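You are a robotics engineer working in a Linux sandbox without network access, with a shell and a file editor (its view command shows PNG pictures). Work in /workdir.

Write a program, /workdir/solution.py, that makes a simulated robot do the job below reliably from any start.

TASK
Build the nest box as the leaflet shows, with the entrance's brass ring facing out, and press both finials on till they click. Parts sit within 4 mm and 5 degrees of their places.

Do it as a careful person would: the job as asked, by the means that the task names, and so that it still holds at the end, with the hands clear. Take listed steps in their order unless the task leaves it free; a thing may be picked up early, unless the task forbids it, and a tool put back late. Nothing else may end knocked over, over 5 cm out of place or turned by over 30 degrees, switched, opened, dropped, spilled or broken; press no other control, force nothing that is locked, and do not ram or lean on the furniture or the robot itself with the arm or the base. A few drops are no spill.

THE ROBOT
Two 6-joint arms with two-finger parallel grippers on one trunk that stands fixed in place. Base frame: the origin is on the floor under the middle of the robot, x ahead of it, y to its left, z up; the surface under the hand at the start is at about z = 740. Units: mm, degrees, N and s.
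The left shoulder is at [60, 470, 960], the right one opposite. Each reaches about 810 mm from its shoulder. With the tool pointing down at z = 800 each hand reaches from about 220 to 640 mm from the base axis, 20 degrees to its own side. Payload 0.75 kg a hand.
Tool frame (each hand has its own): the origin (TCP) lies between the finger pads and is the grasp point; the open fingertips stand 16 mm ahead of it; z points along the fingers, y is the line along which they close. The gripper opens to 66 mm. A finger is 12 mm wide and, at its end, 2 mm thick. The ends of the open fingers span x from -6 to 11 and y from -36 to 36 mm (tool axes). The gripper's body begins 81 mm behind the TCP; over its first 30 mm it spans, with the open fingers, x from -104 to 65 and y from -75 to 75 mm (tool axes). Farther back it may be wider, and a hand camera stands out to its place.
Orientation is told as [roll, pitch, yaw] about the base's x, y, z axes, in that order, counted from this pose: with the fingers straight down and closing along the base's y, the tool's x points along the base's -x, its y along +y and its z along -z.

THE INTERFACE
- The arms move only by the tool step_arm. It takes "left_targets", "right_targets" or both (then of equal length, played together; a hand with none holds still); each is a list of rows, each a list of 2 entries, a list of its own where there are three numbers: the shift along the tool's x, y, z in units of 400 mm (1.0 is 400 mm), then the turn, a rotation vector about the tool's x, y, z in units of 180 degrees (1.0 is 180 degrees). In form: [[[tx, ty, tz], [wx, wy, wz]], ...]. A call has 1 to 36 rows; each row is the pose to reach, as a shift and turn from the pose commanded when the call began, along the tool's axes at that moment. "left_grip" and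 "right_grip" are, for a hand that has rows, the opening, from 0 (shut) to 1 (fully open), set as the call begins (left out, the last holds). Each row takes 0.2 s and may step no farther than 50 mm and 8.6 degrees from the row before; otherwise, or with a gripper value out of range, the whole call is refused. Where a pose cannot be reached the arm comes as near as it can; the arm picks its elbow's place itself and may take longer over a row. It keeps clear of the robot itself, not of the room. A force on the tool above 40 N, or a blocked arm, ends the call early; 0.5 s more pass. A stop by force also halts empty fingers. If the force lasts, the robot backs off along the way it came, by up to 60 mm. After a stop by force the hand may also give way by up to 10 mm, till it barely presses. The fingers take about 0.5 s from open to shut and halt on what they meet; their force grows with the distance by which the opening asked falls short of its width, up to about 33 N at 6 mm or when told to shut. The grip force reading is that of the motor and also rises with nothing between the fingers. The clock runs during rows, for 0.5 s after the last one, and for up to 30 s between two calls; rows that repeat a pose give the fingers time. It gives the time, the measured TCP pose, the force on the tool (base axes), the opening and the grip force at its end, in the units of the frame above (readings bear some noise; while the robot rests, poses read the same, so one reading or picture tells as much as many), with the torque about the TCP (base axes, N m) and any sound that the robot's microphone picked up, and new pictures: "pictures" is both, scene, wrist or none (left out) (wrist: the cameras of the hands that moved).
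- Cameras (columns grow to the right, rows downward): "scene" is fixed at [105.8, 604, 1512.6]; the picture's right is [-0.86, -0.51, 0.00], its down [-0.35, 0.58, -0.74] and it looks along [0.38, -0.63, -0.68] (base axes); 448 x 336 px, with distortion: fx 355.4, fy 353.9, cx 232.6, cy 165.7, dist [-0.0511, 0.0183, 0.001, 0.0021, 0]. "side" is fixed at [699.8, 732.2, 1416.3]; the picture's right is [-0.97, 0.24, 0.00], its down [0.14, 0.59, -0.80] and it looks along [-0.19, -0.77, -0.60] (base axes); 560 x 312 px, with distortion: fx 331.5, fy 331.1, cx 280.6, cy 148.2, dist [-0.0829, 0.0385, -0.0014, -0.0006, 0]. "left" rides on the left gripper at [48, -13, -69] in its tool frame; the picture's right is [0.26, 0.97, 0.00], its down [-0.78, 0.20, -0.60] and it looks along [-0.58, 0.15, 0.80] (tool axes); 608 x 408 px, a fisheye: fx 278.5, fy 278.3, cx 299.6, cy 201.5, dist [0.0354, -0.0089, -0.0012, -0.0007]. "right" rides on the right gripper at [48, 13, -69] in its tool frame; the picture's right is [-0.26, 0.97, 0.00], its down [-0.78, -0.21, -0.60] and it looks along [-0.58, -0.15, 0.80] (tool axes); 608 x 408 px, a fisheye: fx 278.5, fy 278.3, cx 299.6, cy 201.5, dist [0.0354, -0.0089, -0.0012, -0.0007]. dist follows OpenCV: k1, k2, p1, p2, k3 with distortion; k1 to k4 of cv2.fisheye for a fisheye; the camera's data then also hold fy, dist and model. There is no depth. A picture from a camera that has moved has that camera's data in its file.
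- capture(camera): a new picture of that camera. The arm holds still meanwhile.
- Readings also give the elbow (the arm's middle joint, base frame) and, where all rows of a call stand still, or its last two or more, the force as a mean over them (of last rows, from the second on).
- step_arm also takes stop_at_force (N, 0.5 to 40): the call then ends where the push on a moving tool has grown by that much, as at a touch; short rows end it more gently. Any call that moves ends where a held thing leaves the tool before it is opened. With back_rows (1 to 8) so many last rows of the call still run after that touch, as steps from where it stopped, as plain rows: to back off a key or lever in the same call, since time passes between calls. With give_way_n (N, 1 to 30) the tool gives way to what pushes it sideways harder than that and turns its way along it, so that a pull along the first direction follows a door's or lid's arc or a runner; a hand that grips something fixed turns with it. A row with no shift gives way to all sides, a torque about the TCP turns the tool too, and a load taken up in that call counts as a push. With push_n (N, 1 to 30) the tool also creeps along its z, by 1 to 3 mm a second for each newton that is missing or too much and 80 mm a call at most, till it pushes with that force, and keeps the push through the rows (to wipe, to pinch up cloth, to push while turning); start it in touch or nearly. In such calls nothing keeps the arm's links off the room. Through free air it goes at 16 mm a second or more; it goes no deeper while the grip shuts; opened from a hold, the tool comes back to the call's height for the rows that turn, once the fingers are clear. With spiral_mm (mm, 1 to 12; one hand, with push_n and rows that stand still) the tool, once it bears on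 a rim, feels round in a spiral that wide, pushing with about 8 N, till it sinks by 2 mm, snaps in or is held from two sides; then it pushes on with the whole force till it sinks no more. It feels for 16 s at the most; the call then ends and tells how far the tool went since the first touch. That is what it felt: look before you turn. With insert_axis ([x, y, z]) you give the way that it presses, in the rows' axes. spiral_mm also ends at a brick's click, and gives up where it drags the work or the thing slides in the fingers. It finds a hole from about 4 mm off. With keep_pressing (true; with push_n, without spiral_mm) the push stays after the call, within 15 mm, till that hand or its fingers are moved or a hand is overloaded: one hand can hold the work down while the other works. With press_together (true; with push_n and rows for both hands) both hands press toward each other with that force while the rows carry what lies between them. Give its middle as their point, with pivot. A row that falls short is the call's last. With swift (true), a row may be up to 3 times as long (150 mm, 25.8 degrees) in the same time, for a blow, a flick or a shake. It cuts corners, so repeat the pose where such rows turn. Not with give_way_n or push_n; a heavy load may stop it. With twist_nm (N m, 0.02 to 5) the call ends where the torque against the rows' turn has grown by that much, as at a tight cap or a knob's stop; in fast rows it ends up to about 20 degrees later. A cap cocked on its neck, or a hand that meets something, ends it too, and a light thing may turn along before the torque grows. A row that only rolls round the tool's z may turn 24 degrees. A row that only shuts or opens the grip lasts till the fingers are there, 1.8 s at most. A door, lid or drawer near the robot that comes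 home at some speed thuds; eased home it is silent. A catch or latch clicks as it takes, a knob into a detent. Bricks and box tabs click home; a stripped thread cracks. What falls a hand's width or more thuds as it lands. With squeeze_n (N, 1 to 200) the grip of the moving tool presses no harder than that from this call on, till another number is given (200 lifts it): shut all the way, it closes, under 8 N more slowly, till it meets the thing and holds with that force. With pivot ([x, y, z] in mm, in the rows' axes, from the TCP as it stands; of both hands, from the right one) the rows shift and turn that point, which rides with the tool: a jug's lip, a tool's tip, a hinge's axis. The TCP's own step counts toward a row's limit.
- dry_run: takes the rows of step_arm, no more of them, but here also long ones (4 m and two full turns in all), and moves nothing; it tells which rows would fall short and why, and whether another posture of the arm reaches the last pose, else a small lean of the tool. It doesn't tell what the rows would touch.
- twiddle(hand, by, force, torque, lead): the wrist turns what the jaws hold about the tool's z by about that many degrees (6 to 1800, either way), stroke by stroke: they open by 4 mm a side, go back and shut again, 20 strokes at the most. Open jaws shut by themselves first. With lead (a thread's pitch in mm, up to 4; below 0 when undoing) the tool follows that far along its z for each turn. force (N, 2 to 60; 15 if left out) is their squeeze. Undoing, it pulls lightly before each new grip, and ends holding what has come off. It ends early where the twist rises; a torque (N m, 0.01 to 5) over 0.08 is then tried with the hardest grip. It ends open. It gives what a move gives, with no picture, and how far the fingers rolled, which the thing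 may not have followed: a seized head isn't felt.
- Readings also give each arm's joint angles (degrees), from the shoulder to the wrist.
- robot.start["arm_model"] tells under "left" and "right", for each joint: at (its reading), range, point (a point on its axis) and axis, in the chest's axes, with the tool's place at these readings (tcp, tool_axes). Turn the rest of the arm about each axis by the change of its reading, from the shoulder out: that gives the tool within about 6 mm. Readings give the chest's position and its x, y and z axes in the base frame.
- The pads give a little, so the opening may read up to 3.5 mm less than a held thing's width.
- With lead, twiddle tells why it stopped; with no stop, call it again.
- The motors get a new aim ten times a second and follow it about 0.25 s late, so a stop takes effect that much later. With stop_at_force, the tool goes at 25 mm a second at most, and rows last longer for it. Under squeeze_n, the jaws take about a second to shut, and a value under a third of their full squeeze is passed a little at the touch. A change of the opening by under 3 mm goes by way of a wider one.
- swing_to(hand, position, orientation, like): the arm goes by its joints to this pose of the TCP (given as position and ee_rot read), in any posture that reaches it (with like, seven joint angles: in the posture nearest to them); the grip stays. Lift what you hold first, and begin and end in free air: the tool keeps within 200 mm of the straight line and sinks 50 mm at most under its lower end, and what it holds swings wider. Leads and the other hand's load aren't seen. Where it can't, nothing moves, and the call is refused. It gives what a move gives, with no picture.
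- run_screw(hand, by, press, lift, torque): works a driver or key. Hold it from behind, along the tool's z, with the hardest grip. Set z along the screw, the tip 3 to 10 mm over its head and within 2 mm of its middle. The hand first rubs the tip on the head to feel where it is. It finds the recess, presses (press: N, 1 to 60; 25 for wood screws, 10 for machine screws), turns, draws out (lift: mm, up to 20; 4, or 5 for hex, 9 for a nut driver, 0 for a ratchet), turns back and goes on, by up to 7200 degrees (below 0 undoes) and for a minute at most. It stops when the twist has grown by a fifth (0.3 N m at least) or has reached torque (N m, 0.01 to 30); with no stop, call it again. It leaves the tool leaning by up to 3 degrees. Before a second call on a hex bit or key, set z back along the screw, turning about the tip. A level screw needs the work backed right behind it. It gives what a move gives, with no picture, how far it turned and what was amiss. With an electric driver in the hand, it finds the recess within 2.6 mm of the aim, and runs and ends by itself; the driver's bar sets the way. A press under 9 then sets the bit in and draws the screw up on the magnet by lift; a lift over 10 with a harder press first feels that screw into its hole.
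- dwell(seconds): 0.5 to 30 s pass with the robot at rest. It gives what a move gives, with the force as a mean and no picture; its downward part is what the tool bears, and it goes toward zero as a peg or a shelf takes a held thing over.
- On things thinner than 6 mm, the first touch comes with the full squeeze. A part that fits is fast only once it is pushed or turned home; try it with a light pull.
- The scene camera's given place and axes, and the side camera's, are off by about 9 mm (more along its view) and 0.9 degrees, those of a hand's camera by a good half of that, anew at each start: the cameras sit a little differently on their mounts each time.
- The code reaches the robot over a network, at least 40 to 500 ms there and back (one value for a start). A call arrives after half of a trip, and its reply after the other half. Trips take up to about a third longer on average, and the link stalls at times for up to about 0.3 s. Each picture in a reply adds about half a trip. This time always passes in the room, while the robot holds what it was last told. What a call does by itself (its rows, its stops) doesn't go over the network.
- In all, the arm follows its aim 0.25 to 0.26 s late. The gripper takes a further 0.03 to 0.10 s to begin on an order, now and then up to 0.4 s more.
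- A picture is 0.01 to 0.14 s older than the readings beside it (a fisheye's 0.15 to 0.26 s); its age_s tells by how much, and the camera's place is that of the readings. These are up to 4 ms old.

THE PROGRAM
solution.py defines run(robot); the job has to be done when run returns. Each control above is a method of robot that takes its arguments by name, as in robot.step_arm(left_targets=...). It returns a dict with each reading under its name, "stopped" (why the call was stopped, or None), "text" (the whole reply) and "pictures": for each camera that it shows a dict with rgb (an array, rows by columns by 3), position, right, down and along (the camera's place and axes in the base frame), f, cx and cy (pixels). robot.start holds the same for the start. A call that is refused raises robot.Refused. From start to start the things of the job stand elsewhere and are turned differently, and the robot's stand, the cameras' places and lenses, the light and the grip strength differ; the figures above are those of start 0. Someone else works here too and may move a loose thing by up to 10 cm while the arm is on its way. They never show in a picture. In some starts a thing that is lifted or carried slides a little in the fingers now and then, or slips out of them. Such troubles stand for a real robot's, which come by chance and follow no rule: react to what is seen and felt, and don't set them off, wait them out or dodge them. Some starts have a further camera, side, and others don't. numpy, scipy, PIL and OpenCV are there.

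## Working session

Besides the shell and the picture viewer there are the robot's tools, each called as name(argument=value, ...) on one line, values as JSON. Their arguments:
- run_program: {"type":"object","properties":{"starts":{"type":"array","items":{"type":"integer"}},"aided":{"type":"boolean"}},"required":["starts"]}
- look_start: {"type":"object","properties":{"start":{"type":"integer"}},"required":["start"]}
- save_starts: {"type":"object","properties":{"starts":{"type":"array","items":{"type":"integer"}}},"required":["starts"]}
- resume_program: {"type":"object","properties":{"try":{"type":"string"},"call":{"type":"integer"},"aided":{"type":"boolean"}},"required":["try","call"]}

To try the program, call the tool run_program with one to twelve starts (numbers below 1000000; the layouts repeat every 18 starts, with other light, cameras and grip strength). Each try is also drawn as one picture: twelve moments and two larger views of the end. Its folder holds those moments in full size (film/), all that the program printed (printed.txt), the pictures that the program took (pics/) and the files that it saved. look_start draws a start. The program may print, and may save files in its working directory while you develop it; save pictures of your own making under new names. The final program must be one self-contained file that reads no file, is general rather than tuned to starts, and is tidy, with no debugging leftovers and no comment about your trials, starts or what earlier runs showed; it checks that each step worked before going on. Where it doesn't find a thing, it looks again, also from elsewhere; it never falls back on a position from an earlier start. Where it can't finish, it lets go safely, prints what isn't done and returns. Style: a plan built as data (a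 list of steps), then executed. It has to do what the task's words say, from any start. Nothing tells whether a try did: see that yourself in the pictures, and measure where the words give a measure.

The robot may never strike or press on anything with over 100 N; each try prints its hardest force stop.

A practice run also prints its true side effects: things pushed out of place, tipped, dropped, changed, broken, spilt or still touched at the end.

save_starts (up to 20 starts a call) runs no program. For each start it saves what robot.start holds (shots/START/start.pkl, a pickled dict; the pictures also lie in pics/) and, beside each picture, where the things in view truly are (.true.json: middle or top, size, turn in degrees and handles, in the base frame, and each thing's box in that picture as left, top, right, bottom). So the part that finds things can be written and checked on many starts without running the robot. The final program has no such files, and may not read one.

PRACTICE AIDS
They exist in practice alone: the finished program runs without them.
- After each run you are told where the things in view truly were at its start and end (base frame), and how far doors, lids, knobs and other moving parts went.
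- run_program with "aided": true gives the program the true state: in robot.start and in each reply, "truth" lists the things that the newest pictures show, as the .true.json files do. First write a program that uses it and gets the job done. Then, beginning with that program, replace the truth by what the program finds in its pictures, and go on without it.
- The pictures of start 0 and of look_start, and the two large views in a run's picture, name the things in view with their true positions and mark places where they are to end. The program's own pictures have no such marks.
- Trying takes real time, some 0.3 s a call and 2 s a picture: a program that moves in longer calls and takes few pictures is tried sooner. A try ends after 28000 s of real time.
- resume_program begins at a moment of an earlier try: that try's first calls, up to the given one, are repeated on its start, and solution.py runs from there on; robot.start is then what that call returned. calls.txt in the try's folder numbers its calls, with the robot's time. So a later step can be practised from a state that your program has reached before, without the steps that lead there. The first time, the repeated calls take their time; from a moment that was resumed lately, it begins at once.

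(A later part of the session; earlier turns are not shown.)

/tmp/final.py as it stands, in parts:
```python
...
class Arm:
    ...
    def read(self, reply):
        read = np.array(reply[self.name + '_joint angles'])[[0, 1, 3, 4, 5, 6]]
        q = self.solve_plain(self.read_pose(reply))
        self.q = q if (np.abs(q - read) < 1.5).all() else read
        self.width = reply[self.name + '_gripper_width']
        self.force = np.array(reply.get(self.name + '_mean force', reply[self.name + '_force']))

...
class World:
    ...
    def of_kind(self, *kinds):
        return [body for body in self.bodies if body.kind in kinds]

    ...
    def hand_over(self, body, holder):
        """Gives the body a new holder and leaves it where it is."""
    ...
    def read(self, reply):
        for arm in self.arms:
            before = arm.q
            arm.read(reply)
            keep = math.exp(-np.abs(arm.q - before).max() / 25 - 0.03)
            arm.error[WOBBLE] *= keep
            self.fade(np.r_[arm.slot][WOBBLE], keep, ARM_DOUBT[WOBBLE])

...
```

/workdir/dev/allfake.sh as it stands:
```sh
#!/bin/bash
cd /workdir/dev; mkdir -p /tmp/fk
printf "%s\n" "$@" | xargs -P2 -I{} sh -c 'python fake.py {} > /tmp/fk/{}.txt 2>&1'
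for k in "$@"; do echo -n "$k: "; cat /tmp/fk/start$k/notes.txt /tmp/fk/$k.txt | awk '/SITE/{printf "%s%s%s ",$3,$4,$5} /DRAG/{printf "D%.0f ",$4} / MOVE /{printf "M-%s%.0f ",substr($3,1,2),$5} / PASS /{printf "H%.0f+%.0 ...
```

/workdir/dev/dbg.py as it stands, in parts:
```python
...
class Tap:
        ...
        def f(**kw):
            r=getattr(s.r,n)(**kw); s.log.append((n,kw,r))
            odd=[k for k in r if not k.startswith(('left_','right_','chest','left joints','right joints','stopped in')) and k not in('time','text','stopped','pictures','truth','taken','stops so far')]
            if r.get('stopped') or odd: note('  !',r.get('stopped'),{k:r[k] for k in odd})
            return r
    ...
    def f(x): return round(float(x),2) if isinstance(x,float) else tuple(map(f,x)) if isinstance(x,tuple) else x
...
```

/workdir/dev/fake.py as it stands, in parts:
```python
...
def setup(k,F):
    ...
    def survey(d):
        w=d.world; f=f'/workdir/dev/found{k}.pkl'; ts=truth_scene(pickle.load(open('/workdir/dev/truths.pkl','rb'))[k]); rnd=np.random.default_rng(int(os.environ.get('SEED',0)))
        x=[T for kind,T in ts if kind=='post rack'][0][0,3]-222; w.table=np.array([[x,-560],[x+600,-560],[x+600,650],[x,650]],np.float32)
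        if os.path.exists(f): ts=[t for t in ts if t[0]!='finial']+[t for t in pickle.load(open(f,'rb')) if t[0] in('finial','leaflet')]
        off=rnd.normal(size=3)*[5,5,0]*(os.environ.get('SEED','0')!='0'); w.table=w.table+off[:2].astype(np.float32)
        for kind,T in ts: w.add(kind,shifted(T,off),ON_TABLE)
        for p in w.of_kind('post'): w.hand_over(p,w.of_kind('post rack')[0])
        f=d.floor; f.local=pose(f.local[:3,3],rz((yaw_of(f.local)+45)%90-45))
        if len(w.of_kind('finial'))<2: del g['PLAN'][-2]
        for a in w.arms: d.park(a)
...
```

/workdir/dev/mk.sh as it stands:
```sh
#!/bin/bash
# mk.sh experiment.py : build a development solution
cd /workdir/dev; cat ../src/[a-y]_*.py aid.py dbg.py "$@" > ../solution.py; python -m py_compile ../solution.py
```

```bash
cd /workdir/dev; python - <<'E'
s=open('fake.py').read()
a="        f=d.floor; f.local"
if 'hand_over' not in s:
    assert s.count(a)==1
    s=s.replace(a,"        for p in w.of_kind('post'): w.hand_over(p,w.of_kind('post rack')[0])\n"+a); open('fake.py','w').write(s)
E
./mk.sh; timeout 540 ./allfake.sh 5 13 2>&1 | tail -3
```

```text
5: [365.45.] M-ga2 M-pe0 M-ri4 M-fi5 M-fi0 M-fi0 D0 pL1 pL0 pL0 pL0 wL5 wL2 wL0 eL0 pL0 gR1 M-ga5 gR1 rR0 H1+3 rL1 fR2 <377 TROUBLE a finial was not heard to click> fR1 <412 TROUBLE a finial was not heard to click> t 1178 cpu 133 pics 144
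13: [365.30.] M-ga0 M-pe0 M-fi0 D0 pL2 pL0 pL0 pL0 wL6 wL3 wL0 eL0 pL0 gR1 gR1 rR0 H1+3 H5+2 fL1 <338 TROUBLE a finial was not heard to click> fR1 <373 TROUBLE a finial was not heard to click> t 1088 cpu 91 pics 130
```

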